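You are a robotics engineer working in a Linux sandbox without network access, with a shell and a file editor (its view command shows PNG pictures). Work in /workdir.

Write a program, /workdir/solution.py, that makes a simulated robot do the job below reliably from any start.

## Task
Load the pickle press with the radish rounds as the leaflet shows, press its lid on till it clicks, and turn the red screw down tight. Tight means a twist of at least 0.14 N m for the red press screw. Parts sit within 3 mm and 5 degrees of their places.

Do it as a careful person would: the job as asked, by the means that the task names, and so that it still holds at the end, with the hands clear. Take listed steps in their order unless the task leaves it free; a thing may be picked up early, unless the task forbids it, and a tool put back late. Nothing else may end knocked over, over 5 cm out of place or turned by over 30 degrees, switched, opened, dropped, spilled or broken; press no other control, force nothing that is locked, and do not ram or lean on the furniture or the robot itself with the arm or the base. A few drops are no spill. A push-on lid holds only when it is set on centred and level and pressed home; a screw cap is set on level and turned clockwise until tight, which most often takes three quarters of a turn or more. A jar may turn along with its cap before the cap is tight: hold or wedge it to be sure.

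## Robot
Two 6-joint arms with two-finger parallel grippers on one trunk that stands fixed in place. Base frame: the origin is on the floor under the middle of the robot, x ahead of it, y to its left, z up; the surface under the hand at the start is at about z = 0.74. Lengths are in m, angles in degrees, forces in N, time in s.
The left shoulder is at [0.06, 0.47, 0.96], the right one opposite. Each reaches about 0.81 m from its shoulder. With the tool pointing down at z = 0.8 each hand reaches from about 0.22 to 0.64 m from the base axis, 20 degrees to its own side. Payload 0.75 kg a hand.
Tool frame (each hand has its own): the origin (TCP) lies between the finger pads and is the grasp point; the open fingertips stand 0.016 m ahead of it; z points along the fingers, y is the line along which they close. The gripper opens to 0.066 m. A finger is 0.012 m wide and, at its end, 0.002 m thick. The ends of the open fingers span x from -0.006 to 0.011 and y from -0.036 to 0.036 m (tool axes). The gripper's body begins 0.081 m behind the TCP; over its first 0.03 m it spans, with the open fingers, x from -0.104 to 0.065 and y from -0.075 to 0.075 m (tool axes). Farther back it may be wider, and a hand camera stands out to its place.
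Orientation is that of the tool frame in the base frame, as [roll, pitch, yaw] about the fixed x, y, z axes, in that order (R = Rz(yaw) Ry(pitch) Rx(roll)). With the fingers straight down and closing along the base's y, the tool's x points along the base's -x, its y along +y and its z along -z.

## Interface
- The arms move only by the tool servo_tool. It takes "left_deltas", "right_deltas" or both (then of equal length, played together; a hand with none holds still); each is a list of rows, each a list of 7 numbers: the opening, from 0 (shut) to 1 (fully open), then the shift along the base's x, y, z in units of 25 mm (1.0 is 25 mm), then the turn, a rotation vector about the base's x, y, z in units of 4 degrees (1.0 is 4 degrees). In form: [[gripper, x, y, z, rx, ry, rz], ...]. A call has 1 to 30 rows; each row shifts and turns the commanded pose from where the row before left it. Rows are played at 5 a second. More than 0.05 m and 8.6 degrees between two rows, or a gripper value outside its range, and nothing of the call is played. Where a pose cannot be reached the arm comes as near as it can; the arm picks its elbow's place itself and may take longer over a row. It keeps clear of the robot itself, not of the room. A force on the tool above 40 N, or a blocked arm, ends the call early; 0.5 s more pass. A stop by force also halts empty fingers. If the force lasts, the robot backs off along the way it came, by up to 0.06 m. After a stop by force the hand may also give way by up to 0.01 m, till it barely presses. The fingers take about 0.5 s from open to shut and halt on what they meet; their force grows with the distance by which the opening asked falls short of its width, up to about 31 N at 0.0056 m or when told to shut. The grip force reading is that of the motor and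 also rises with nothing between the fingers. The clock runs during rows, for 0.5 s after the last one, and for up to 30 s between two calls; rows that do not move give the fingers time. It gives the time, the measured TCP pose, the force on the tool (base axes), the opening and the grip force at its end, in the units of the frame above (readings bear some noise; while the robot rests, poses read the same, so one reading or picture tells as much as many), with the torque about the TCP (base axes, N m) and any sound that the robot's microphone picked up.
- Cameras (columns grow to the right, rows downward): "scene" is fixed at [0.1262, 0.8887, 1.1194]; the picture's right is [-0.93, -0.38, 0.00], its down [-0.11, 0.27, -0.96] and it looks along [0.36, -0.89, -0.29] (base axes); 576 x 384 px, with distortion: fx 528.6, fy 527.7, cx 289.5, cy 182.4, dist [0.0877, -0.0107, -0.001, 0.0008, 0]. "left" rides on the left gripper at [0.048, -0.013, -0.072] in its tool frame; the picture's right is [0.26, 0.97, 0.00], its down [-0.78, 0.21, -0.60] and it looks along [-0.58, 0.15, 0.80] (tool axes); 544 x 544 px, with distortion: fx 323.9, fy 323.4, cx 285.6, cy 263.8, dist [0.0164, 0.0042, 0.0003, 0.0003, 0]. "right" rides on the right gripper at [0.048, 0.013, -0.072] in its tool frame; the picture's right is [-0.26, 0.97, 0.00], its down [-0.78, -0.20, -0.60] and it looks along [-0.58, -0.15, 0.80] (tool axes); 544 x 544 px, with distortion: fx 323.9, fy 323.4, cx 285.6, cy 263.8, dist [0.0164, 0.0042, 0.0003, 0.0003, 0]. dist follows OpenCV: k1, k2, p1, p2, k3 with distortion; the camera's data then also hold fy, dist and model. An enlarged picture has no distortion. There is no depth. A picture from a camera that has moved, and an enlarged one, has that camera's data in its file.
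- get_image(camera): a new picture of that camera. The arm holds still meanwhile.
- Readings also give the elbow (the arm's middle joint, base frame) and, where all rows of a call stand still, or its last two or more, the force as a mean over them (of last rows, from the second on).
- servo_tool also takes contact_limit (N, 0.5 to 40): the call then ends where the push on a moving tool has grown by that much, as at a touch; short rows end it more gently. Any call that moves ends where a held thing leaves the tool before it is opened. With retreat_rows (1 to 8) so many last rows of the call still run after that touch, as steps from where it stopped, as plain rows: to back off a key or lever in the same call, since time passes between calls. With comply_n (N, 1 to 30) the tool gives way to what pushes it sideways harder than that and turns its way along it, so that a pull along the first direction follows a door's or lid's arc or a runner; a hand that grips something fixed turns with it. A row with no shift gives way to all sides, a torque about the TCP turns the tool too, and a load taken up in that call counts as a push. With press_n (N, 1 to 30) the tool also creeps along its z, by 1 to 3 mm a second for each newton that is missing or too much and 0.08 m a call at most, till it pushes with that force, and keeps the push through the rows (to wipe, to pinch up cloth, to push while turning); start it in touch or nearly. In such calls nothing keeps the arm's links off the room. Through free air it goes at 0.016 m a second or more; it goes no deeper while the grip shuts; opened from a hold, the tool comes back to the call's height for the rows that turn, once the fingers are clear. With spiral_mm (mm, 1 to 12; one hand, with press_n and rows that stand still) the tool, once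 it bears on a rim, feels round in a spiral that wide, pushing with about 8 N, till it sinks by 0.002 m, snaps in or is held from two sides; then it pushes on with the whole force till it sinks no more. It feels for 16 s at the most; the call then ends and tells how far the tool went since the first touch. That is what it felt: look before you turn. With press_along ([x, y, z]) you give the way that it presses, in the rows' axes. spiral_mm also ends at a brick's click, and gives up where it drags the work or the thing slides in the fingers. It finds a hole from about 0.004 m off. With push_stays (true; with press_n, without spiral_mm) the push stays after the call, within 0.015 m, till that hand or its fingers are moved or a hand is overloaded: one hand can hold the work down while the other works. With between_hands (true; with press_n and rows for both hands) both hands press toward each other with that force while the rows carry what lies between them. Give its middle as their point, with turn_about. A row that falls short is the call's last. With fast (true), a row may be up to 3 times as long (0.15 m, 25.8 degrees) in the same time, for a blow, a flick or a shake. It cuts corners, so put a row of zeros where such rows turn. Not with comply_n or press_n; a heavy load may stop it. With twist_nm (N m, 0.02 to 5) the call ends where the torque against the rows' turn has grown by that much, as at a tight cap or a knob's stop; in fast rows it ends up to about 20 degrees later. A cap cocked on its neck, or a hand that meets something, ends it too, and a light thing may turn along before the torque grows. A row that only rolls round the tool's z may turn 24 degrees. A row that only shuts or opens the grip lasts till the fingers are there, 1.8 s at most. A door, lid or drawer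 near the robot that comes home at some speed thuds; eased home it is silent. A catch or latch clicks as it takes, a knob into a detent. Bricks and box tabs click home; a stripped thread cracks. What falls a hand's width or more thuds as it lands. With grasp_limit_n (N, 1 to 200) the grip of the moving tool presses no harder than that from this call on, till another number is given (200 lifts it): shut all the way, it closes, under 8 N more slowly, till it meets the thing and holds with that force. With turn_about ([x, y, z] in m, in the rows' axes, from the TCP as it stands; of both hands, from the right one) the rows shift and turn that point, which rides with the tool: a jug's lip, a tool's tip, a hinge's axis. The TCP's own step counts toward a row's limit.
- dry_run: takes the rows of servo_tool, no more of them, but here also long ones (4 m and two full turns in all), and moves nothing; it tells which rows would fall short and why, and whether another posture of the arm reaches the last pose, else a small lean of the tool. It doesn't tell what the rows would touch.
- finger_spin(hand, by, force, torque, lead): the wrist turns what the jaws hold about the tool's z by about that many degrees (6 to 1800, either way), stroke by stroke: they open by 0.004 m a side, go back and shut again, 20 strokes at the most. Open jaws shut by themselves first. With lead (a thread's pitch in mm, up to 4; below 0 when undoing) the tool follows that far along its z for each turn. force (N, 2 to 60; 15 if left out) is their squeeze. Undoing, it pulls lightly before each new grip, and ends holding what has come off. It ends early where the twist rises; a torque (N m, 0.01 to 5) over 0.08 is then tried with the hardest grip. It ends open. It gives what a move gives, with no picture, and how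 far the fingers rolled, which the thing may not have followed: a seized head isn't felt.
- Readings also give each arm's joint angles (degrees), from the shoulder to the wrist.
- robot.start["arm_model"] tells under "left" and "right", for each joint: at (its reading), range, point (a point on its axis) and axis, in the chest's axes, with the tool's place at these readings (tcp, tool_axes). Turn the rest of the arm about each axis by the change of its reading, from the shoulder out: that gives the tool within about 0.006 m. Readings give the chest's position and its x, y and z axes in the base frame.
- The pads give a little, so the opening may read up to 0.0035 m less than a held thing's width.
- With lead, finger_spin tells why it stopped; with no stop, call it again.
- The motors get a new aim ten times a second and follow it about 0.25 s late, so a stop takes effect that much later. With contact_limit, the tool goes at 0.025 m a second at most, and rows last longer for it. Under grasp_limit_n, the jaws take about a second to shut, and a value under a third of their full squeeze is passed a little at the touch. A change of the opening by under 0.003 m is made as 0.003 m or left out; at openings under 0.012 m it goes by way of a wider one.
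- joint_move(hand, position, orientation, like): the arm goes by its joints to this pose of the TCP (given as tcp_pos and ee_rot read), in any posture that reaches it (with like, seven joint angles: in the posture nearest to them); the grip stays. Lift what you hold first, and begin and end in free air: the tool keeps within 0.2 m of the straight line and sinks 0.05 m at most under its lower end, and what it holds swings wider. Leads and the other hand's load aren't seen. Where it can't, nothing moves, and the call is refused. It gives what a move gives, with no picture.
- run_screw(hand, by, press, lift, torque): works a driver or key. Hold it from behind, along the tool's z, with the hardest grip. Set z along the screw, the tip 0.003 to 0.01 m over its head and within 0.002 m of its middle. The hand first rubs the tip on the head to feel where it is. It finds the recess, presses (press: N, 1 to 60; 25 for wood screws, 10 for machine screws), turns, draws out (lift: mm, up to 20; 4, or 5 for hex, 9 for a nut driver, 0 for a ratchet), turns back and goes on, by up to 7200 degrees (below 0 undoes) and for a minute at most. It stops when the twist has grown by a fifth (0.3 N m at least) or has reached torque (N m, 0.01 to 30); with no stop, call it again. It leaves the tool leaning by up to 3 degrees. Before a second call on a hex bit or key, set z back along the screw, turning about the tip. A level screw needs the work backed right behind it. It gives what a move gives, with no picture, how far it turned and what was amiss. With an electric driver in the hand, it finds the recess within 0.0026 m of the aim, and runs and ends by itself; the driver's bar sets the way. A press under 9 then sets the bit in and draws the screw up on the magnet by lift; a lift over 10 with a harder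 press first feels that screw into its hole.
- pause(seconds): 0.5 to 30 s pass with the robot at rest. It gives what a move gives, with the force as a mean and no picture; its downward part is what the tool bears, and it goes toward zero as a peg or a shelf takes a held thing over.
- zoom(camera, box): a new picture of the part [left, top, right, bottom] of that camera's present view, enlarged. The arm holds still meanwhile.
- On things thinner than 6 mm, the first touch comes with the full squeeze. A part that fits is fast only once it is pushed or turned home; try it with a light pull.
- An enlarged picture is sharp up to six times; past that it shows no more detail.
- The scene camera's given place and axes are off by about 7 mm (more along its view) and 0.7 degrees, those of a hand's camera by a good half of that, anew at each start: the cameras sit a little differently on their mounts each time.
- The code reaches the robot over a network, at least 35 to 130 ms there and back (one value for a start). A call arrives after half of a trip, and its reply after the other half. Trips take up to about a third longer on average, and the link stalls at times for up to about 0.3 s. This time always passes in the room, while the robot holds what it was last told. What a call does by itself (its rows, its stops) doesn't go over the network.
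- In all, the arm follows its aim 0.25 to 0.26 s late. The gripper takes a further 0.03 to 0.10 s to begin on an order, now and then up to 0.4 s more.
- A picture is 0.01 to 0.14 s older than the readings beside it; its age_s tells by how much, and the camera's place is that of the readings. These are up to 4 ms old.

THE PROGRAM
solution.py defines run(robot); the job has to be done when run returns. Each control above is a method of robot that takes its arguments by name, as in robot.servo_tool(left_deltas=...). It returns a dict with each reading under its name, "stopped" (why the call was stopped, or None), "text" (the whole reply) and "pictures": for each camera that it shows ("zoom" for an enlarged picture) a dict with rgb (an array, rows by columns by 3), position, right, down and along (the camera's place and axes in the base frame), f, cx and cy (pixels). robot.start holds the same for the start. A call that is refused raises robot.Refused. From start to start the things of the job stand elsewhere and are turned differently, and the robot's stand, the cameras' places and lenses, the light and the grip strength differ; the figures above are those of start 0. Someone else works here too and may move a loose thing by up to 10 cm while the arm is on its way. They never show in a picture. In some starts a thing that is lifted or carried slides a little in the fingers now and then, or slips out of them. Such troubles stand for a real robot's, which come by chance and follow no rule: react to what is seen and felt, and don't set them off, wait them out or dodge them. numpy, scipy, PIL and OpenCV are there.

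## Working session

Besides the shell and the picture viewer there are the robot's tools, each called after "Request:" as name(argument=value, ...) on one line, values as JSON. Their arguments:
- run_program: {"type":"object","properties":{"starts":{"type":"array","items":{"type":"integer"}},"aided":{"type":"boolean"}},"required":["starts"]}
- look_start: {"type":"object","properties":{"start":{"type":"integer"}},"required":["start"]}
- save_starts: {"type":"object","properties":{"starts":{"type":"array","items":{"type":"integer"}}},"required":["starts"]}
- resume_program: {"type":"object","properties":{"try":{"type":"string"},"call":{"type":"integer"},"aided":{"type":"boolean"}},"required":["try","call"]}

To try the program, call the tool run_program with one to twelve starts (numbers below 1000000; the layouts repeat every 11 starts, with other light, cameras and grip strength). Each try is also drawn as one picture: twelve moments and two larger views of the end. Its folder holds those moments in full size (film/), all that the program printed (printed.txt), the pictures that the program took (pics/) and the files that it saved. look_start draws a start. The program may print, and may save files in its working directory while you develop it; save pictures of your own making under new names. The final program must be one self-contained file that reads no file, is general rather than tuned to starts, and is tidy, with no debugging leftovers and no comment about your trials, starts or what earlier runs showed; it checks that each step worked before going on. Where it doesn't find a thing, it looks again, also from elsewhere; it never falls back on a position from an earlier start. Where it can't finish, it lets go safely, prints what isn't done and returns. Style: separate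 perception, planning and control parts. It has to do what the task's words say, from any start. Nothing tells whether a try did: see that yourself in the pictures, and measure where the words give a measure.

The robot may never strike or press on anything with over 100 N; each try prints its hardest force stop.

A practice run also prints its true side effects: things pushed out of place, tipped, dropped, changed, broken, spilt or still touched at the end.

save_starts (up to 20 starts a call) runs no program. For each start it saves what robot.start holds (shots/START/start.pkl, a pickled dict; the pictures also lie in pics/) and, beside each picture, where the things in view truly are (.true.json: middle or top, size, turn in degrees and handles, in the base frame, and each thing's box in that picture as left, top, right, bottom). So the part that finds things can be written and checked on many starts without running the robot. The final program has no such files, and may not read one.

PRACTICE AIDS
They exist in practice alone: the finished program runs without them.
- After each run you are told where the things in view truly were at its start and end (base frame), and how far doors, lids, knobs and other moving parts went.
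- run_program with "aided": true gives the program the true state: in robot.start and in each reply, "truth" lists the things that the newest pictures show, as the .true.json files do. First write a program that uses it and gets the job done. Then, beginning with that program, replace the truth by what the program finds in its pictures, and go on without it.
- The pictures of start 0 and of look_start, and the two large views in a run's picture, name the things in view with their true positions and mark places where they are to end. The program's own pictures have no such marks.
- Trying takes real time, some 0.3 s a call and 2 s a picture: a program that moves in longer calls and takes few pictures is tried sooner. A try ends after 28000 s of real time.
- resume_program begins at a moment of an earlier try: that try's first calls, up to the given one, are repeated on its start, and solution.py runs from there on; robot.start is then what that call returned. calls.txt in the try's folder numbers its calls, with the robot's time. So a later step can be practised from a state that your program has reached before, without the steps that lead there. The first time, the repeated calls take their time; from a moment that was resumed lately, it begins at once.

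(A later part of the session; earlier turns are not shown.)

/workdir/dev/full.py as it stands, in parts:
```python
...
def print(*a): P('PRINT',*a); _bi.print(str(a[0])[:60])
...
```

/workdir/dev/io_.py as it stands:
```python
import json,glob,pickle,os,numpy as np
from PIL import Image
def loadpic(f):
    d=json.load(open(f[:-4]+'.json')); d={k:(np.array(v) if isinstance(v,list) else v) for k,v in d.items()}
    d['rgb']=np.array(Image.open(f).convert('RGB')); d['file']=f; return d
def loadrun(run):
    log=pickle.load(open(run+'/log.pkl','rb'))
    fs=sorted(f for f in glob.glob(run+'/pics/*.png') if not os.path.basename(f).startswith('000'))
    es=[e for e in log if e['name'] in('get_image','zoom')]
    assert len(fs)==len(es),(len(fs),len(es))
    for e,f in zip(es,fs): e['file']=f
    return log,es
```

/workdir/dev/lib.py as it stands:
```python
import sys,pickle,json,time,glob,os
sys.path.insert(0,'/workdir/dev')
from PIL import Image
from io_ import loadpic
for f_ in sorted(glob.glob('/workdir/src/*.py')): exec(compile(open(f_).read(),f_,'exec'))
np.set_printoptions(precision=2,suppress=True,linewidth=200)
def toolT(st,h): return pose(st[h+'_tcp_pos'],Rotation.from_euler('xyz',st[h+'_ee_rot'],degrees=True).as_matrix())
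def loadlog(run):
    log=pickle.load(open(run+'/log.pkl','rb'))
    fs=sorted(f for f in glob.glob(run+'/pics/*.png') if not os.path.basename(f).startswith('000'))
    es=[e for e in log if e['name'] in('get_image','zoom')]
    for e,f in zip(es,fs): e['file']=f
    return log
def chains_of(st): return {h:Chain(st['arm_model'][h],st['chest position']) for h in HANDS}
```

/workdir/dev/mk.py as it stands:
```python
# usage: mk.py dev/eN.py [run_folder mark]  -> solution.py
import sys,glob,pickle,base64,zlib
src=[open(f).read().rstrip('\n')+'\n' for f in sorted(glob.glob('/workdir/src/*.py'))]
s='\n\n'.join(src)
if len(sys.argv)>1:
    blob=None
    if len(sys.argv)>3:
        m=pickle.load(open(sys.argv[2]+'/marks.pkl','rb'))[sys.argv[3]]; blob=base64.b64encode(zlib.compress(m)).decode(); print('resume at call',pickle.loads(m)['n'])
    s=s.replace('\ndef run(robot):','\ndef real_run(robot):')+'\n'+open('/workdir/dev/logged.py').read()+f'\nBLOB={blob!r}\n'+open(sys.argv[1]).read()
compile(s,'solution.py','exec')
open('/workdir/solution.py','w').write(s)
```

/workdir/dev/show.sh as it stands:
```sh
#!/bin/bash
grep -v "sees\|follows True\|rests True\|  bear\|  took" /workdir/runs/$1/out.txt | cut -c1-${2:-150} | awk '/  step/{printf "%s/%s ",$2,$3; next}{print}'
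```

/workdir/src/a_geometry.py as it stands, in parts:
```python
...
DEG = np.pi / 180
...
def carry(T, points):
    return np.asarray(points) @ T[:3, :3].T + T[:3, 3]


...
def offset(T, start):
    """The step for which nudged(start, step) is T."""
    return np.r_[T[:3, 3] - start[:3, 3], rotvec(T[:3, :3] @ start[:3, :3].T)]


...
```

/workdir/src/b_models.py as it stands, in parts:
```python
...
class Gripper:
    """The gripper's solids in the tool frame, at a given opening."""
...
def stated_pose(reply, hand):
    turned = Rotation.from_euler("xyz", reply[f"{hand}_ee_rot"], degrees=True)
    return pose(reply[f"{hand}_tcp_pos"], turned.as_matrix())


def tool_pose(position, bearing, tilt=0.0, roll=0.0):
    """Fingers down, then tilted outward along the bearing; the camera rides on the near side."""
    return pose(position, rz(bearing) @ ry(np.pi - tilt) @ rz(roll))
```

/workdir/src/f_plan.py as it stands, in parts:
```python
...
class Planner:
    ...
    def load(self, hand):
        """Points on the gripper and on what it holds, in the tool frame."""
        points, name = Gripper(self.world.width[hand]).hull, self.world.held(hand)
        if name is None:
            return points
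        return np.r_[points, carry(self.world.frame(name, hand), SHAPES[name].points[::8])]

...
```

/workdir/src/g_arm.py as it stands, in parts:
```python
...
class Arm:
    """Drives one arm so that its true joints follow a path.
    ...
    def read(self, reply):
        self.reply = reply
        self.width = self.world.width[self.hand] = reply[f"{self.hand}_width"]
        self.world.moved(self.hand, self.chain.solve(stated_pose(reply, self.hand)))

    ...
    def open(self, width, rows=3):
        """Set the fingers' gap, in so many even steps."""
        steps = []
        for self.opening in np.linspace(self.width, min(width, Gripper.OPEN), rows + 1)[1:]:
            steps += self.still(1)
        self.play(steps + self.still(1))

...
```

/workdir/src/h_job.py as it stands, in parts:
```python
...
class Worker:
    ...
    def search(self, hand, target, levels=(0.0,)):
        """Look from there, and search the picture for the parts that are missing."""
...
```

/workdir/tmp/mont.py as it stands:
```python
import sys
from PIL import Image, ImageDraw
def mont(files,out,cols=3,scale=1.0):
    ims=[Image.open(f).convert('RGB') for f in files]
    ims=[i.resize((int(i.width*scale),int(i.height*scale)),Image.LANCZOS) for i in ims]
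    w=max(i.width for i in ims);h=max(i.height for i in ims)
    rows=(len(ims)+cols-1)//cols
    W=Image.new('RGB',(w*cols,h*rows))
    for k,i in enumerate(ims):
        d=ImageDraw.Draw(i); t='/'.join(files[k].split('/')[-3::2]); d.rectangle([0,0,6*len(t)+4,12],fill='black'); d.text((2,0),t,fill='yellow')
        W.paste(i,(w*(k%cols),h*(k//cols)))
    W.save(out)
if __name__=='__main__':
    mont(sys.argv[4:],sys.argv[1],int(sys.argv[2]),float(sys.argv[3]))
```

```bash
cd /workdir && dev/show.sh 033_start126 190 | head -90; awk '/MARK stand_screw/{f=1} f' runs/033_start126/out.txt | grep "sees screw" | cut -c1-120 | head
```

```text
[4] SURVEY
MARK insert rack call 17
[17] TAKE rack 0.0 right rack head 0 vert 0 
[44]   inspect {'rack': True} [array([ 0.8,  0.2,  4.1, -0. , -0. , 90. ])]
MARK lay_round radish 4 call 44
[44] TAKE radish 4 4.2 right radish head 0 vert 16 
[65]   inspect {'radish 4': True} [array([28.9, 30.2, 10.3,  0.4, -0.9, -0. ])]
RAD right 18.9 0.1 -15.8 4.6 2.6 0.2 -1.9 -0.9 -1.0 0.9 True
[65] DRAG radish 4
[82]   inspect {'radish 4': True} [array([28.2, 27. , 10. ,  0.1, -0.6,  0. ])]
MARK lay_round radish 3 call 82
[82] TAKE radish 3 5.1 right radish head 80 vert 14 
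[115]   inspect {'radish 3': True} [array([ 26.3, -30.6,  10.4,   0.7,  -0.4,   0. ])]
RAD right 19.0 0.2 -15.0 4.9 3.6 0.4 -2.7 2.3 -1.0 1.1 True
[115] DRAG radish 3
[131]   inspect {'radish 3': True} [array([ 28.6, -28.5,  10.3,   0.4,  -0.1,   0. ])]
MARK lay_round radish 2 call 131
[131] TAKE radish 2 4.0 right radish head 100 vert 9 
[151]   inspect {'radish 2': True} [array([-27.7, -26.6,  10.5,   0.2,  -1.6,  -0. ])]
RAD right 18.7 -0.4 -9.5 5.0 3.2 0.7 1.2 0.4 1.0 1.1 True
MARK lay_round radish 1 call 151
[151] TAKE radish 1 4.6 right radish head -30 vert 5 
[175]   inspect {'radish 1': True} [array([-27.6,  27.7,  10.4,   0.8,  -0.6,   0. ])]
RAD right 19.2 1.4 5.0 4.4 3.0 0.2 0.4 0.1 1.0 1.1 True
[178]   inspect {'radish 1': True, 'radish 2': True, 'radish 3': True, 'radish 4': True} [array([-27.4,  28.1,  10.3,   1.4,  -0.8,   0. ]), array([-27.6, -26.4,  10.3,   0.3,  -1.6,  -0. ])
MARK insert plate call 178
[178] TAKE plate 0.2 right plate head 80 vert 5 
[203]   inspect {'plate': True} [array([ 0.4, -0.5, 30.1,  1.2, -0.4,  0. ])]
MARK lay_out screw call 203
[203] TAKE screw 9.3 right shank head 50 vert 42 stop
[211] PUT_DOWN screw
  [215] servo_tool {'right hand out of reach, approached as far as the arm can': "row 6 (row 6: the arm would meet the robot's body; short by 0.004 m and 0.0 degrees)"}
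  [218] servo_tool {'right hand out of reach, approached as far as the arm can': "row 1 (row 1: the arm would meet the robot's body; short by 0.007 m and 1.0 degrees)"}
PRINT the right arm was stopped: right hand out of reach, approached as far as the arm can; trying again
[218] LET_GO
[220] RELOCATE screw
[232] SURVEY
MARK insert lid call 247
[247] TAKE lid 1.1 left lid head 20 vert 25 
[277]   inspect {'lid': True} [array([  0.3,  -0.7,  60.2,   0.1,  -0.4, -90. ])]
MARK press_lid lid call 277
  [284] servo_tool {'heard': 'snap'}
MARK stand_screw screw call 286
[286] TAKE screw 2.8 left screw head -90 vert 23 
PRINT the screw is not where it was; trying again
[290] LET_GO
[292] RELOCATE screw
[297] TAKE screw 2.6 left screw head -90 vert 23 
PRINT the screw is not where it was; trying again
[301] LET_GO
[303] RELOCATE screw
[308] TAKE screw 2.0 left screw head -90 vert 23 
PRINT the screw is not where it was; trying again
[312] LET_GO
[314] RELOCATE screw
[324] SURVEY
[339] TAKE screw 1.5 left screw head -90 vert 30 
PRINT the screw is not where it was; trying again
[342] LET_GO
[344] RELOCATE screw
[349] TAKE screw 1.8 left screw head -90 vert 28 
PRINT the screw is not where it was; trying again
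[353] LET_GO
[355] RELOCATE screw
[360] TAKE screw 1.9 left screw head -90 vert 22 
PRINT the screw is not where it was; trying again
[364] LET_GO
[366] RELOCATE screw
PRINT Stopped: too much went wrong with the screw. Not done: stand the screw in the lid; turn the screw tight.
[371] LET_GO
END 373
    [290] left sees screw: False 30/83 s=17 [-1.7 -0.2  1.3 -5.3 -0.7 -7.1]
    [290] left sees screw: False 36/78 s=8 [ -0.5  -3.7   7.2 -16.6   7.6   5.7]
    [301] left sees screw: False 25/83 s=8 [-0.9  0.7 -1.  -2.4  0.7  2.5]
    [301] left sees screw: False 32/78 s=2 [-0.6 -0.   1.4 -9.9  2.   4.4]
    [312] left sees screw: False 29/81 s=17 [-0.6  0.1  0.3 -6.4  0.8  2.6]
    [312] left sees screw: False 31/83 s=2 [-0.6 -0.2  1.5 -9.6  0.9  2.8]
    [342] left sees screw: False 30/76 s=10 [-0.6 -1.4  3.8 -5.3  0.5 -2.4]
    [342] left sees screw: False 32/81 s=2 [-0.8 -1.8  5.5 -8.2 -0.6 -3. ]
    [353] left sees screw: False 29/84 s=5 [-0.5 -0.2  0.1 -2.   0.2  2. ]
    [353] left sees screw: False 29/72 s=2 [-0.5 -1.1  3.7 -9.1  0.7  2.3]
```

View /workdir/runs/033_start126/film.png

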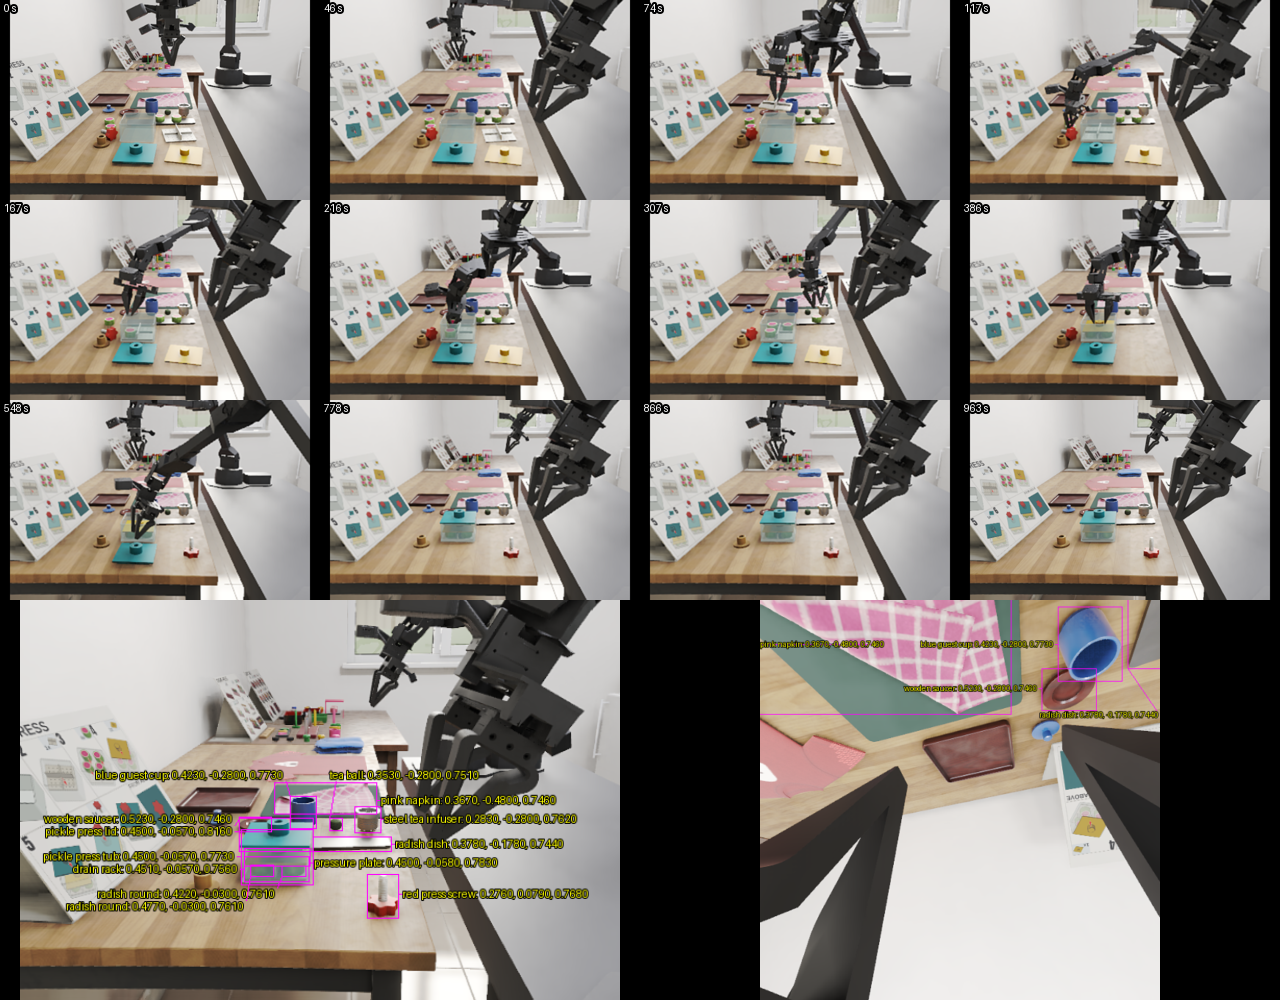

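```bash
cd /workdir && export OMP_NUM_THREADS=1 && sed -n '/MARK lay_out/,/RELOCATE/p' runs/033_start126/out.txt | grep -v "sees \(rack\|radish\|plate\|lid\|tub\)" | cut -c1-130; ls runs/033_start126/pics/2[012]*.png | tr '\n' ' '; cat > tmp/t.py <<'E'
exec(open('/workdir/dev/lib.py').read())
log=loadlog('runs/033_start126')
for e in log[210:221]:
    if 'right_tcp_pos' in e:
        T=toolT(e,'right'); h=carry(T,Gripper(.02).hull); i=h[:,0].argmin()
        print(e['n'],e['name'],T[:3,3]*1e3,T[:3,2],T[:3,0],e['right_width'],e['right_joint angles'],'minx',h[i]*1e3,e['right_elbow'])
E
python3 tmp/t.py;  python3 tmp/mont.py tmp/m.png 4 0.62 $(ls runs/033_start126/pics/*.png | awk -F/ '{n=substr($NF,1,3)+0; if(n>=209&&n<=224)print}' | head -4)
```

```text
MARK lay_out screw call 203
[203] TAKE screw 9.3 right shank head 50 vert 42 stop
    [205] right sees screw: True 53/72 s=2 [ 0.3 -0.2 -1.2  0.   0.2  0.1]
    [207] right sees screw: True 74/96 s=9 [ 0.4  0.2 -1.4  0.6 -0.   0. ]
[208]   follows True [-0.1 -0.2  0.3 -0.3  0.1  0. ]
    [211] right sees screw: False 13/93 s=6 [-0.6 -3.5  0.3  2.5 -1.2 -1.4]
    [211] right sees screw: False 11/85 s=6 [ 4.9 -0.8  5.4 12.3 -6.5  5.8]
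[211]   took 0.0122 [-0.8  1.7  0.3 -0.  -0.  -0.1]
[211] PUT_DOWN screw
    [214] right sees screw: False 5/84 s=3 [ 2.3 -0.1 -1.4 -1.3 -0.4  0.7]
    [214] right sees screw: False 7/85 s=7 [ 6.5  5.3  5.8  0.5 -3.2  7.7]
  [215] servo_tool {'right hand out of reach, approached as far as the arm can': "row 6 (row 6: the arm would meet the robot's bod
  [218] servo_tool {'right hand out of reach, approached as far as the arm can': "row 1 (row 1: the arm would meet the robot's bod
PRINT the right arm was stopped: right hand out of reach, approached as far as the arm can; trying again
[218] LET_GO
[220] RELOCATE screw
runs/033_start126/pics/208_right.png runs/033_start126/pics/209_right.png runs/033_start126/pics/211_right.png runs/033_start126/pics/212_right.png runs/033_start126/pics/214_right.png runs/033_start126/pics/216_right.png runs/033_start126/pics/220_right.png runs/033_start126/pics/223_right.png runs/033_start126/pics/225_zoom.png runs/033_start126/pics/227_zoom.png runs/033_start126/pics/228_right.png 210 servo_tool [563.9 -38.8 807.8] [ 0.08  0.65 -0.76] [-0.93  0.31  0.17] 0.0122 [31.7, 60.3, 0.0, 48.9, 41.4, 50.5, 32.5] minx [ 485.71 -102.02  877.39] [0.307, -0.318, 1.057]
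212 servo_tool [374.6  35.4 868.5] [ 0.13  0.36 -0.92] [ 0.28 -0.91 -0.32] 0.0125 [56.3, 39.7, 0.0, 69.7, 6.9, 48.8, -52.0] minx [279.21   4.54 962.1 ] [0.1919, -0.2721, 1.1531]
213 servo_tool [265.   80.2 795.4] [ 0.26  0.32 -0.91] [ 0.96 -0.04  0.27] 0.0125 [72.6, 44.5, 0.0, 76.5, -15.0, 37.1, -97.6] minx [ 92.32  37.3  983.15] [0.1358, -0.229, 1.132]
215 servo_tool [267.   85.3 794.3] [ 0.27  0.35 -0.9 ] [ 0.96 -0.04  0.28] 0.0129 [72.6, 44.9, 0.0, 76.7, -16.1, 34.8, -96.5] minx [ 92.13  36.9  978.65] [0.136, -0.2278, 1.131]
216 pause [267.1  85.6 794.3] [ 0.27  0.35 -0.9 ] [ 0.96 -0.04  0.28] 0.0125 [72.6, 44.9, 0.0, 76.7, -16.2, 34.7, -96.4] minx [ 91.92  36.82 978.26] [0.1359, -0.2278, 1.13]
217 servo_tool [265.1  78.4 778.1] [ 0.27  0.32 -0.91] [ 0.96 -0.04  0.27] 0.0239 [72.6, 46.1, 0.0, 77.3, -16.2, 34.8, -96.0] minx [ 91.8   36.33 965.46] [0.1371, -0.2242, 1.1249]
218 servo_tool [265.   78.3 777.9] [ 0.27  0.32 -0.91] [ 0.96 -0.04  0.27] 0.0239 [72.6, 46.1, 0.0, 77.3, -16.2, 34.8, -96.0] minx [ 91.77  36.32 965.35] [0.1371, -0.2242, 1.1249]
219 servo_tool [264.6  76.5 776.4] [ 0.26  0.31 -0.91] [ 0.96 -0.04  0.27] 0.0296 [72.6, 46.2, 0.0, 77.3, -16.1, 35.2, -96.1] minx [ 91.66  36.49 964.55] [0.1371, -0.2242, 1.1249]
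220 servo_tool [263.5  71.2 827.1] [ 0.26  0.29 -0.92] [ 0.96 -0.03  0.26] 0.03 [72.6, 40.5, 0.0, 77.0, -14.1, 42.3, -99.0] minx [  91.42   35.12 1016.83] [0.1319, -0.241, 1.149]
```

View /workdir/tmp/m.png

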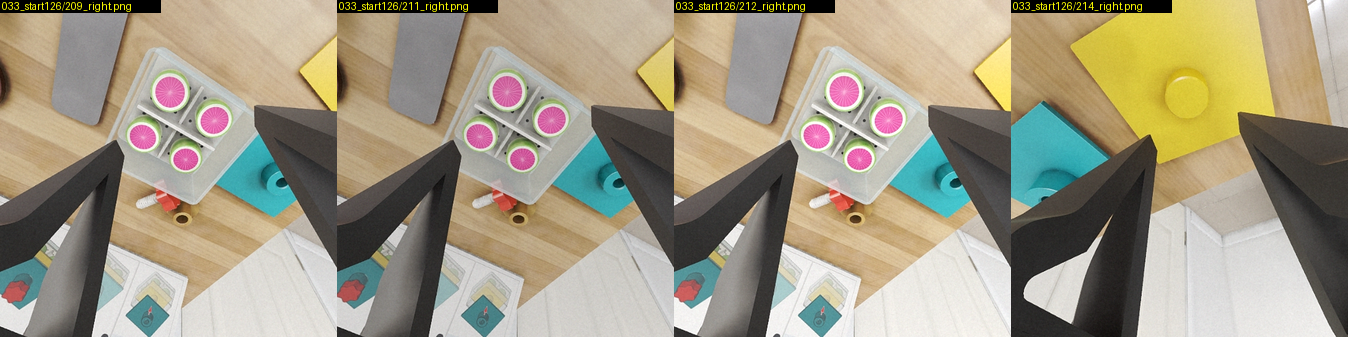

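```bash
cd /workdir && export OMP_NUM_THREADS=1 && cat > dev/pics.py <<'E'
# usage: pics.py run call call ... -> tmp/m.png
exec(open('/workdir/dev/lib.py').read())
log=loadlog('runs/'+sys.argv[1]); fs=[log[int(c)]['file'] for c in sys.argv[2:]]
os.system(f'python3 tmp/mont.py tmp/m.png {min(len(fs),4)} 0.6 '+' '.join(fs))
E
python3 dev/pics.py 033_start126 205 207 211 214
```

```text
(no output)
```

View /workdir/tmp/m.png

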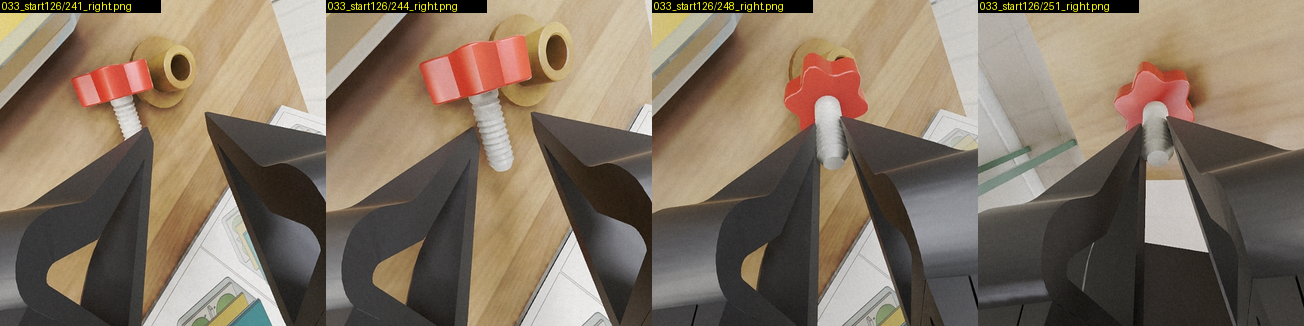

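```bash
cd /workdir && for d in runs/02[6-9]* runs/030*; do grep -h -A14 "TAKE screw" $d/out.txt | grep "TAKE\|took\|sees screw: False" | cut -c1-90 | sed "s|^|${d#runs/} |"; done | head -60; grep -h "took" runs/0[23]*/out.txt | sed 's/.*took//; s/[][]/ /g' | awk '{ if ($2*$2+$3*$3+$4*$4>9 || $5*$5+$6*$6+$7*$7>9) print }'; grep -h "took" runs/0[23]*/out.txt | wc -l
```

```text
027_start0 [370] TAKE screw 5.9 left shank head -90 vert 0 stop
027_start0 [379]   took 0.0125 [ 0.3 -0.4  1.1 -0.7  1.1  1.9]
027_start0 [386] TAKE screw 3.5 left screw head -90 vert 45 
027_start0 [395]   took 0.0465 [ 0.2  0.3  1.3 -0.6 -0.3  0.4]
027_start3 [373] TAKE screw 7.5 left faces head -85 vert 40 stop
027_start3 [382]   took 0.0151 [ 1.2 -1.5  0.1  0.8 -0.5  0.1]
027_start3 [389] TAKE screw 3.4 left screw head -150 vert 45 
027_start3 [402]   took 0.0468 [-0.3 -0.  -1.6  0.1 -0.1 -0.2]
027_start5 [289] TAKE screw 8.6 right shank head 50 vert 42 stop
027_start5     [291] right sees screw: False 0/74 s=0 [ 0.   0.9  0.2  0.1  0.  -0.1]
027_start5 [295] TAKE lid 1.1 left lid head 20 vert 25 
027_start5 [336] TAKE screw 6.5 right shank head 70 vert 21 stop
027_start5 [346]   took 0.0122 [-0.5 -1.   0.8  0.2  0.   1.2]
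027_start5     [348] right sees screw: False 58/93 s=78 [ 0.  -0.6  1.  -2.1  0.9  0.6]
027_start5     [352] right sees screw: False 29/96 s=2 [ 1.3  2.3  0.4 -2.5 -2.6 -0.9]
027_start7 [336] TAKE screw 7.1 right faces head 20 vert 24 stop
027_start7     [344] right sees screw: False 39/79 s=18 [-3.5  3.3 -0.5  0.6 -4.3  7.1]
027_start7 [344]   took 0.0151 [ 5.  -0.5 -5.  -1.8  7.5 -9.8]
027_start7     [350] right sees screw: False 1/79 s=3 [-1.8  1.  -0.3  1.7  4.9 -2.1]
027_start7 [380] TAKE screw 2.5 right screw head 90 vert 38 
027_start7     [383] right sees screw: False 88/91 s=61 [ 2.   3.5 -1.7  7.7 -2.2 -0. ]
027_start7 [388] TAKE screw 2.8 right screw head 90 vert 36 
027_start7     [392] right sees screw: False 87/91 s=95 [ 2.4  4.6 -1.8 10.6 -3.7  2.7]
027_start7 [397] TAKE screw 2.8 right screw head 90 vert 37 
027_start7     [401] right sees screw: False 89/92 s=106 [ 1.7  3.1 -1.5 11.2 -3.9  2.1]
027_start7 [433] TAKE screw 2.4 right screw head 90 vert 36 
027_start7     [436] right sees screw: False 84/89 s=45 [ 1.4  2.2 -1.5  6.2 -2.2 -3.5]
027_start7 [441] TAKE screw 3.6 right screw head 90 vert 37 
027_start7     [445] right sees screw: False 88/92 s=98 [ 1.9  5.2 -1.6 11.4 -3.4  5. ]
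027_start7 [477] TAKE screw 2.6 right screw head 90 vert 34 
027_start7     [480] right sees screw: False 88/92 s=82 [ 1.4  2.4 -1.6  9.1 -1.6  2.9]
030_start110 [256] TAKE screw 5.2 left faces head -10 vert 12 stop
030_start110 [266]   took 0.0151 [ 0.5 -0.   2.   2.8 -0.6 -1.7]
030_start110 [273] TAKE screw 1.9 left screw head -90 vert 33 
030_start110 [282]   took 0.0468 [-0.1 -0.  -0.3 -0.2 -0.1 -0.4]
030_start112 [250] TAKE screw 3.4 right screw head 90 vert 40 
030_start112 [258]   took 0.0468 [ 0.  -1.1  0.2  0.3 -0.3 -0.1]
030_start113 [243] TAKE screw 6.0 left faces head 150 vert 32 stop
030_start113     [251] left sees screw: False 25/73 s=6 [ 3.1  1.6  0.1  1.1  2.5 -0.6]
030_start113     [251] left sees screw: False 28/72 s=2 [  3.6  -0.2   0.5 -10.7  -0.9  -0.4]
030_start113 [251]   took 0.015 [ 0.7 -1.3 -0.7  0.1  0.2  0.2]
030_start113     [254] left sees screw: False 34/83 s=10 [ 0.7  2.5 -2.5  1.7 -2.4 -6.4]
030_start113     [254] left sees screw: False 41/77 s=2 [ 3.7  3.1 -1.9  0.2  2.4 -5.4]
030_start113 [258] TAKE screw 1.5 left screw head -150 vert 31 
030_start113     [260] left sees screw: False 32/82 s=3 [-1.3  0.8  0.  -0.3 -0.2  2.4]
030_start113     [260] left sees screw: False 41/84 s=1 [-1.2  0.3  0.2  6.8  2.1  2.5]
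030_start113 [267] TAKE screw 3.3 left screw head -90 vert 44 
030_start113 [276]   took 0.0465 [-0.1  1.8 -0.4 -0.1  0.  -0.1]
030_start113     [289] left sees screw: False 39/72 s=0 [ 0.1  0.1  0.1  0.2 -0.1  0.1]
030_start113     [289] left sees screw: False 38/72 s=0 [ 0.1  0.1  0.1  0.2 -0.1  0.1]
030_start114 [248] TAKE screw 3.5 right screw head 90 vert 41 
030_start114 [256]   took 0.0466 [ 0.2 -1.3  0.6  0.5  0.  -0.1]
030_start116 [232] TAKE screw 4.6 right faces head -180 vert 10 stop
030_start116 [240]   took 0.0152 [-0.6 -1.1 -3.9 -6.3 -0.2  0. ]
030_start116 [246] TAKE screw 1.9 right screw head -90 vert 33 
030_start116 [254]   took 0.0469 [-0.2  1.  -0.5 -0.2  0.   0.2]
030_start117 [192] TAKE screw 5.5 right faces head 20 vert 25 stop
030_start117     [194] right sees screw: False 0/81 s=0 [ 0.4 -0.3 -0.2 -0.  -0.1  0.1]
030_start117     [194] right sees screw: False 0/86 s=0 [ 1.3  0.   0.2  0.1 -1.  -1.7]
030_start118 [254] TAKE screw 3.7 left screw head 90 vert 35 
 True 0.0125 21.8   0.3 -0.1 -0.9 -0.6  1.5  2.  
 True 0.0465 24.1   0.4  0.2  0.3 -0.1 -0.4 -0.7 
 0.0385   0.   0.8 -0.7 -0.3 -0.3  3.  
 0.0151   5.  -0.5 -5.  -1.8  7.5 -9.8 
 0.0378   0.3 -0.7  2.4 -1.3 -0.1  2.9 
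 0.0151   0.5 -0.   2.   2.8 -0.6 -1.7 
 0.0381  -0.1  0.8  1.  -0.  -0.1 -3.4 
 0.0379  -0.1  1.7  0.8 -0.1 -0.1 -3.2 
 0.003   0.4  0.1  4.6 -0.  -0.1  0.2 
 0.0378   2.4 -0.   3.3 -0.  -1.1 -0.8 
 0.003   0.5 -0.   6.3  0.   0.1  0.2 
 0.038   0.5  0.4 -1.7 -1.1 -0.9 -2.7 
 0.0152  -0.6 -1.1 -3.9 -6.3 -0.2  0.  
 0.0374  -1.   0.1  4.9  0.3 -0.2  1.4 
  -0.9 -0.2  4.9  slid  -0.1 -0.   0.3  0.1 -0.   0.4 
 0.003  -1.9 -0.   1.6  0.1 -3.1  0.2 
159grep: runs/030_start119/out.txt: No such file or directory
grep: runs/030_start120/out.txt: No such file or directory
```

```bash
cd /workdir && export OMP_NUM_THREADS=1 && cat dev/replay.py; python3 dev/pics.py 030_start113 251 254 260 289
```

```text
# usage: replay.py run_folder [call numbers to draw...]  (replays the present solution.py on the logged replies)
import sys,pickle,glob,os,numpy as np,cv2
from PIL import Image
sys.path.insert(0,'/workdir/dev')
def draw(G,pic,fits,sc=1):
    im=cv2.resize(pic.rgb,None,fx=sc,fy=sc,interpolation=cv2.INTER_CUBIC)
    for F in fits:
        if not hasattr(F,'match'): continue
        o=F.outline
        for p,m,sg in zip(pic.project(G['carry'](F.T,o.shape.points[o.index])),F.match,o.signed):
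            cv2.circle(im,tuple(np.round(((p+.5)*sc-.5)*8).astype(int)),7,((0,255,0) if sg else (0,0,255)) if m>0.25 else ((255,0,0) if sg else (255,128,255)),-1,cv2.LINE_AA,3)
        for p in pic.project(G['carry'](F.T,o.shape.dots[F.dot_index])): cv2.circle(im,tuple(np.round(((p+.5)*sc-.5)*8).astype(int)),10,(0,255,255),-1,cv2.LINE_AA,3)
    return im
class Stop(BaseException): pass
class Fake:
    offline=True
    class Refused(Exception): pass
    def __init__(s,run,until=10**9):
        s.log=pickle.load(open(run+'/log.pkl','rb')); s.k=0; s.until=until
        fs=sorted(glob.glob(run+'/pics/*.png'),key=lambda f:int(os.path.basename(f).split('_')[0])); s.first=[f for f in fs if os.path.basename(f).startswith('000')]
        es=[e for e in s.log[1:] if e['name'] in('get_image','zoom')]
        for e,f in zip(es[::-1],fs[::-1]): e['file']=f
        s.start=s.reply(s.log[0])
    def reply(s,e):
        r={k:v for k,v in e.items() if k not in('name','args','n','tag','pics','file')}; r['pictures']={}
        for c,p in e['pics'].items():
            f=e.get('file') or [f for f in s.first if c in os.path.basename(f)]
            if f: r['pictures'][c]=dict(p,rgb=np.array(Image.open(f if isinstance(f,str) else f[0]).convert('RGB')))
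        return r
    def __getattr__(s,name):
        def g(**k):
            s.k+=1
            if s.k>=len(s.log) or s.log[s.k]['name']!=name or s.log[s.k]['n']>s.until: print('replay ends at',s.k,name); raise Stop
            return s.reply(s.log[s.k])
        return g
def replay(run,until=10**9,patch=None):
    G={}; exec(compile(open('/workdir/solution.py').read(),'/workdir/solution.py','exec'),G)
    if patch: patch(G)
    try: G['run'](Fake(run,until))
    except Stop: pass
    return G
def sheet(G,calls,out='/workdir/tmp/m.png',cols=3,sc=1):
    ims=[]
    for n in calls:
        fs=[f for f in G['_fits'] if f[0]==n]
        if not fs: continue
        im=draw(G,fs[0][1],[f[3] for f in fs],sc); cv2.putText(im,str(n),(4,18),0,.6,(255,255,0),2); ims.append(im)
    cols=min(cols,len(ims)); ims+=[ims[0]*0]*(-len(ims)%cols)
    Image.fromarray(np.vstack([np.hstack(ims[i:i+cols]) for i in range(0,len(ims),cols)])).save(out)
if __name__=='__main__':
    calls=[int(a) for a in sys.argv[2:]]
    G=replay(sys.argv[1],max(calls) if calls else 10**9)
    if calls: sheet(G,calls)
    else: print('\n'.join(G['_out']))
```

View /workdir/tmp/m.png

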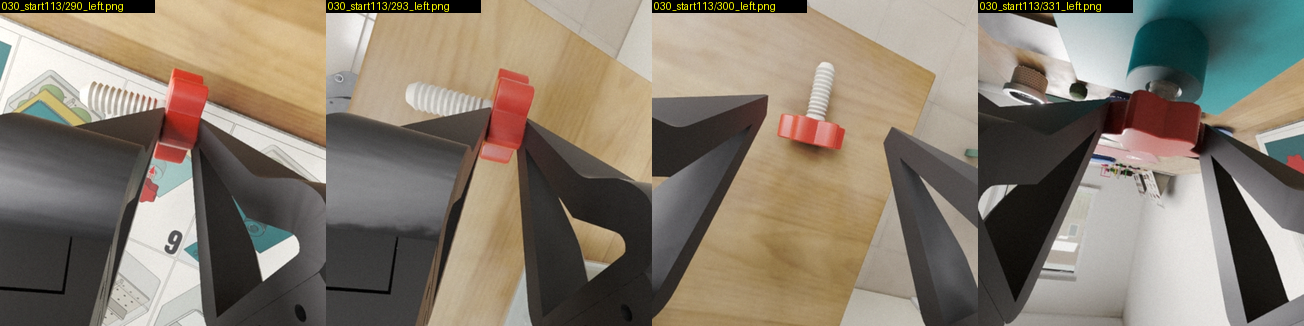

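```bash
cd /workdir && cat > tmp/e.py <<'E'
def experiment(R):
    T0=stated_pose(R.start,'right'); out=[]
    for y in (0.1,0.0,-0.12,-0.24):
      for z in (0.765,0.86):
        for b,tilt,roll in [(60,0,0),(0,0,0),(0,25,0),(0,45,0),(0,0,180),(0,25,90),(45,45,0),(90,30,0),(90,30,-90),(90,30,90)]:
            T=tool_pose([.40,y,z],b*DEG,tilt*DEG,roll*DEG)
            rows=[[.5,*(offset(T,T0)/Arm.ROW).tolist()]]+[[.5,-.4,0,0,0,0,0]]*28
            try: r=R._r.dry_run(right_deltas=rows); out.append((T,(y,z,b,tilt,roll),r['text']))
            except R.Refused as e: out.append((T,(y,z,b,tilt,roll),'REF '+str(e)))
    _pk.dump(out,open('dry.pkl','wb'))
E
python3 dev/mk.py tmp/e.py
```

```text
(no output)
```

Request:
run_program(starts=[0], aided=true)

```text
start 0: the program ran to its end; ended at 5 s after 80 calls; force stops 0; side effects: none; picture: runs/034_start0/film.png
truly, at the start (base frame, m): pickle press tub middle [0.442, 0.082, 0.773], turned -90.0 degrees; drain rack middle [0.31, 0.095, 0.753], turned -88.0 degrees; pressure plate middle [0.314, 0.222, 0.751], turned -88.0 degrees; radish round middle [0.35, -0.068, 0.755], turned -105.0 degrees; radish round middle [0.576, 0.023, 0.751], turned 79.0 degrees; radish round middle [0.408, -0.05, 0.759], turned -90.0 degrees; radish round middle [0.58, -0.048, 0.751], turned 79.0 degrees; pickle press lid middle [0.455, 0.261, 0.757], turned -86.0 degrees; red press screw middle [0.598, 0.239, 0.761], turned 84.0 degrees; steel tea infuser middle [0.283, -0.13, 0.762], turned -90.0 degrees; tea ball middle [0.353, -0.13, 0.751], turned -90.0 degrees; radish dish middle [0.395, -0.025, 0.744], turned -90.0 degrees; blue guest cup middle [0.423, -0.13, 0.773], turned -90.0 degrees; wooden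 saucer middle [0.523, -0.13, 0.746], turned -90.0 degrees; screw holder middle [0.565, 0.17, 0.755], turned -90.0 degrees; pink napkin middle [0.367, -0.33, 0.746], its own corners [[0.253, -0.239, 0.744], [0.266, -0.483, 0.753], [0.369, -0.256, 0.745], [0.502, -0.224, 0.744]], 66% lying open
truly, at the end (base frame, m): pickle press tub middle [0.442, 0.082, 0.773], turned -90.0 degrees; drain rack middle [0.31, 0.095, 0.753], turned -88.0 degrees; pressure plate middle [0.314, 0.222, 0.751], turned -88.0 degrees; radish round middle [0.35, -0.068, 0.755], turned -105.0 degrees; radish round middle [0.576, 0.023, 0.751], turned 79.0 degrees; radish round middle [0.408, -0.05, 0.759], turned -90.0 degrees; radish round middle [0.58, -0.048, 0.751], turned 79.0 degrees; pickle press lid middle [0.455, 0.261, 0.757], turned -86.0 degrees; red press screw middle [0.598, 0.239, 0.761], turned 84.0 degrees; steel tea infuser middle [0.283, -0.13, 0.762], turned -90.0 degrees; tea ball middle [0.353, -0.13, 0.751], turned -90.0 degrees; radish dish middle [0.395, -0.025, 0.744], turned -90.0 degrees; blue guest cup middle [0.423, -0.13, 0.773], turned -90.0 degrees; wooden saucer middle [0.523, -0.13, 0.746], turned -90.0 degrees; screw holder middle [0.565, 0.17, 0.755], turned -90.0 degrees; pink napkin middle [0.367, -0.33, 0.746], its own corners [[0.253, -0.239, 0.744], [0.266, -0.483, 0.753], [0.369, -0.256, 0.745], [0.502, -0.224, 0.744]], 66% lying open
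```

```bash
cd /workdir && python3 - <<'E'
import pickle,glob
o=pickle.load(open(sorted(glob.glob('runs/*/dry.pkl'))[-1],'rb'))
print(o[2][2][:900]); print(o[21][2][:600])
E
```

```text
right hand would fall short: row 1, 2, 3, 4, 5, 6, 15, 16, 17, 18, 19, 20, 21, 22, 23, 24, 25, 26, 27, 28, 29 (row 1: joint 2 at its end (1 is at the shoulder); short by 0.034 m and 3.0 degrees; no clear posture reaches the last pose from here)
right hand would fall short: row 21, 22, 23, 24, 25, 26, 27, 28, 29 (row 21: the arm would meet the robot's body; short by 0.006 m and 0.0 degrees; no clear posture reaches the last pose from here)
```

```bash
cd /workdir && export OMP_NUM_THREADS=1 && cat > tmp/t.py <<'E'
exec(open('/workdir/dev/lib.py').read())
import re
o=pickle.load(open('runs/034_start0/dry.pkl','rb'))
ch=chains_of(loadlog('runs/006_start0')[0])['right']
for T,k,t in o:
    m=re.search(r'short: row ([\d, ]+) \(row \d+: ([^;]*);',t)
    if not m: continue
    rows=[int(x) for x in m.group(1).split(',')]
    if rows[-1]!=29: continue
    r=29
    while r-1 in rows: r-=1
    T=T.copy(); T[0,3]-=.01*(r-1.5); h=carry(T,Gripper(.033).hull); i=h[:,0].argmin(); w=carry(T,[0,0,-.2])
    if k[0] in(0.1,-0.12) or k[1]<.8: print(k,m.group(2)[-6:] if rows[0]==r else '?','x %.0f'%(T[0,3]*1e3),'hull',(h[i]*1e3).round(),'wrist',(w*1e3).round())
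E
python3 tmp/t.py
```

```text
(0.1, 0.765, 60, 0, 0) ? x 235 hull [154. 114. 875.] wrist [235. 100. 965.]
(0.1, 0.765, 0, 0, 0) ? x 205 hull [140.  73. 865.] wrist [205. 100. 965.]
(0.1, 0.765, 0, 25, 0) ? x 265 hull [141.  72. 961.] wrist [180. 100. 946.]
(0.1, 0.765, 0, 45, 0) ? x 275 hull [ 91.  72. 906.] wrist [134. 100. 906.]
(0.1, 0.765, 0, 0, 180) ? x 205 hull [ 90. 128. 995.] wrist [205. 100. 965.]
(0.1, 0.765, 0, 25, 90) ? x 285 hull [162. -15. 962.] wrist [200. 100. 946.]
(0.1, 0.765, 45, 45, 0) s body x 285 hull [135. -10. 906.] wrist [185.   0. 906.]
(0.1, 0.765, 90, 30, 0) s body x 245 hull [168.  69. 874.] wrist [245.   0. 938.]
(0.1, 0.765, 90, 30, -90) s body x 205 hull [ 90.   9. 978.] wrist [205.   0. 938.]
(0.1, 0.765, 90, 30, 90) s body x 205 hull [140.  27. 838.] wrist [205.   0. 938.]
(0.1, 0.86, 0, 25, 90) ? x 215 hull [  92.  130. 1057.] wrist [ 130.  100. 1041.]
(0.0, 0.765, 60, 0, 0) s body x 235 hull [154.  14. 875.] wrist [235.  -0. 965.]
(0.0, 0.765, 0, 0, 0) s body x 205 hull [140. -27. 865.] wrist [205.   0. 965.]
(0.0, 0.765, 0, 25, 0) s body x 265 hull [141. -28. 961.] wrist [180.   0. 946.]
(0.0, 0.765, 0, 45, 0) s body x 275 hull [ 91. -28. 906.] wrist [134.   0. 906.]
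(0.0, 0.765, 0, 0, 180) s body x 205 hull [ 90.  28. 995.] wrist [205.   0. 965.]
(0.0, 0.765, 0, 25, 90) ulder) x 335 hull [ 212. -115.  962.] wrist [250.   0. 946.]
(0.0, 0.765, 45, 45, 0) s body x 285 hull [ 135. -110.  906.] wrist [ 185. -100.  906.]
(0.0, 0.765, 90, 30, 0) s body x 245 hull [168. -31. 874.] wrist [ 245. -100.  938.]
(0.0, 0.765, 90, 30, -90) s body x 205 hull [ 90. -91. 978.] wrist [ 205. -100.  938.]
(0.0, 0.765, 90, 30, 90) s body x 205 hull [140. -73. 838.] wrist [ 205. -100.  938.]
(-0.12, 0.765, 60, 0, 0) s body x 235 hull [ 154. -106.  875.] wrist [ 235. -120.  965.]
(-0.12, 0.765, 0, 0, 0) s body x 205 hull [ 140. -147.  865.] wrist [ 205. -120.  965.]
(-0.12, 0.765, 0, 25, 0) s body x 265 hull [ 141. -148.  961.] wrist [ 180. -120.  946.]
(-0.12, 0.765, 0, 45, 0) s body x 275 hull [  91. -148.  906.] wrist [ 134. -120.  906.]
(-0.12, 0.765, 0, 0, 180) s body x 205 hull [ 90. -92. 995.] wrist [ 205. -120.  965.]
(-0.12, 0.765, 0, 25, 90) ulder) x 385 hull [ 262. -235.  962.] wrist [ 300. -120.  946.]
(-0.12, 0.765, 45, 45, 0) ? x 285 hull [ 135. -230.  906.] wrist [ 185. -220.  906.]
(-0.12, 0.765, 90, 30, 0) s body x 245 hull [ 168. -151.  874.] wrist [ 245. -220.  938.]
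(-0.12, 0.765, 90, 30, -90) ulder) x 405 hull [ 290. -211.  978.] wrist [ 405. -220.  938.]
(-0.12, 0.765, 90, 30, 90) s body x 205 hull [ 140. -193.  838.] wrist [ 205. -220.  938.]
(-0.12, 0.86, 0, 25, 90) ulder) x 305 hull [ 182. -235. 1057.] wrist [ 220. -120. 1041.]
(-0.24, 0.765, 60, 0, 0) s body x 235 hull [ 154. -226.  875.] wrist [ 235. -240.  965.]
(-0.24, 0.765, 0, 0, 0) s body x 205 hull [ 140. -267.  865.] wrist [ 205. -240.  965.]
(-0.24, 0.765, 0, 25, 0) s body x 265 hull [ 141. -268.  961.] wrist [ 180. -240.  946.]
(-0.24, 0.765, 0, 45, 0) s body x 275 hull [  91. -268.  906.] wrist [ 134. -240.  906.]
(-0.24, 0.765, 0, 0, 180) s body x 205 hull [  90. -212.  995.] wrist [ 205. -240.  965.]
(-0.24, 0.765, 0, 25, 90) ulder) x 405 hull [ 282. -355.  962.] wrist [ 320. -240.  946.]
(-0.24, 0.765, 45, 45, 0) ? x 285 hull [ 135. -350.  906.] wrist [ 185. -340.  906.]
(-0.24, 0.765, 90, 30, 0) s body x 245 hull [ 168. -271.  874.] wrist [ 245. -340.  938.]
(-0.24, 0.765, 90, 30, -90) ulder) x 405 hull [ 290. -331.  978.] wrist [ 405. -340.  938.]
(-0.24, 0.765, 90, 30, 90) s body x 205 hull [ 140. -313.  838.] wrist [ 205. -340.  938.]
```

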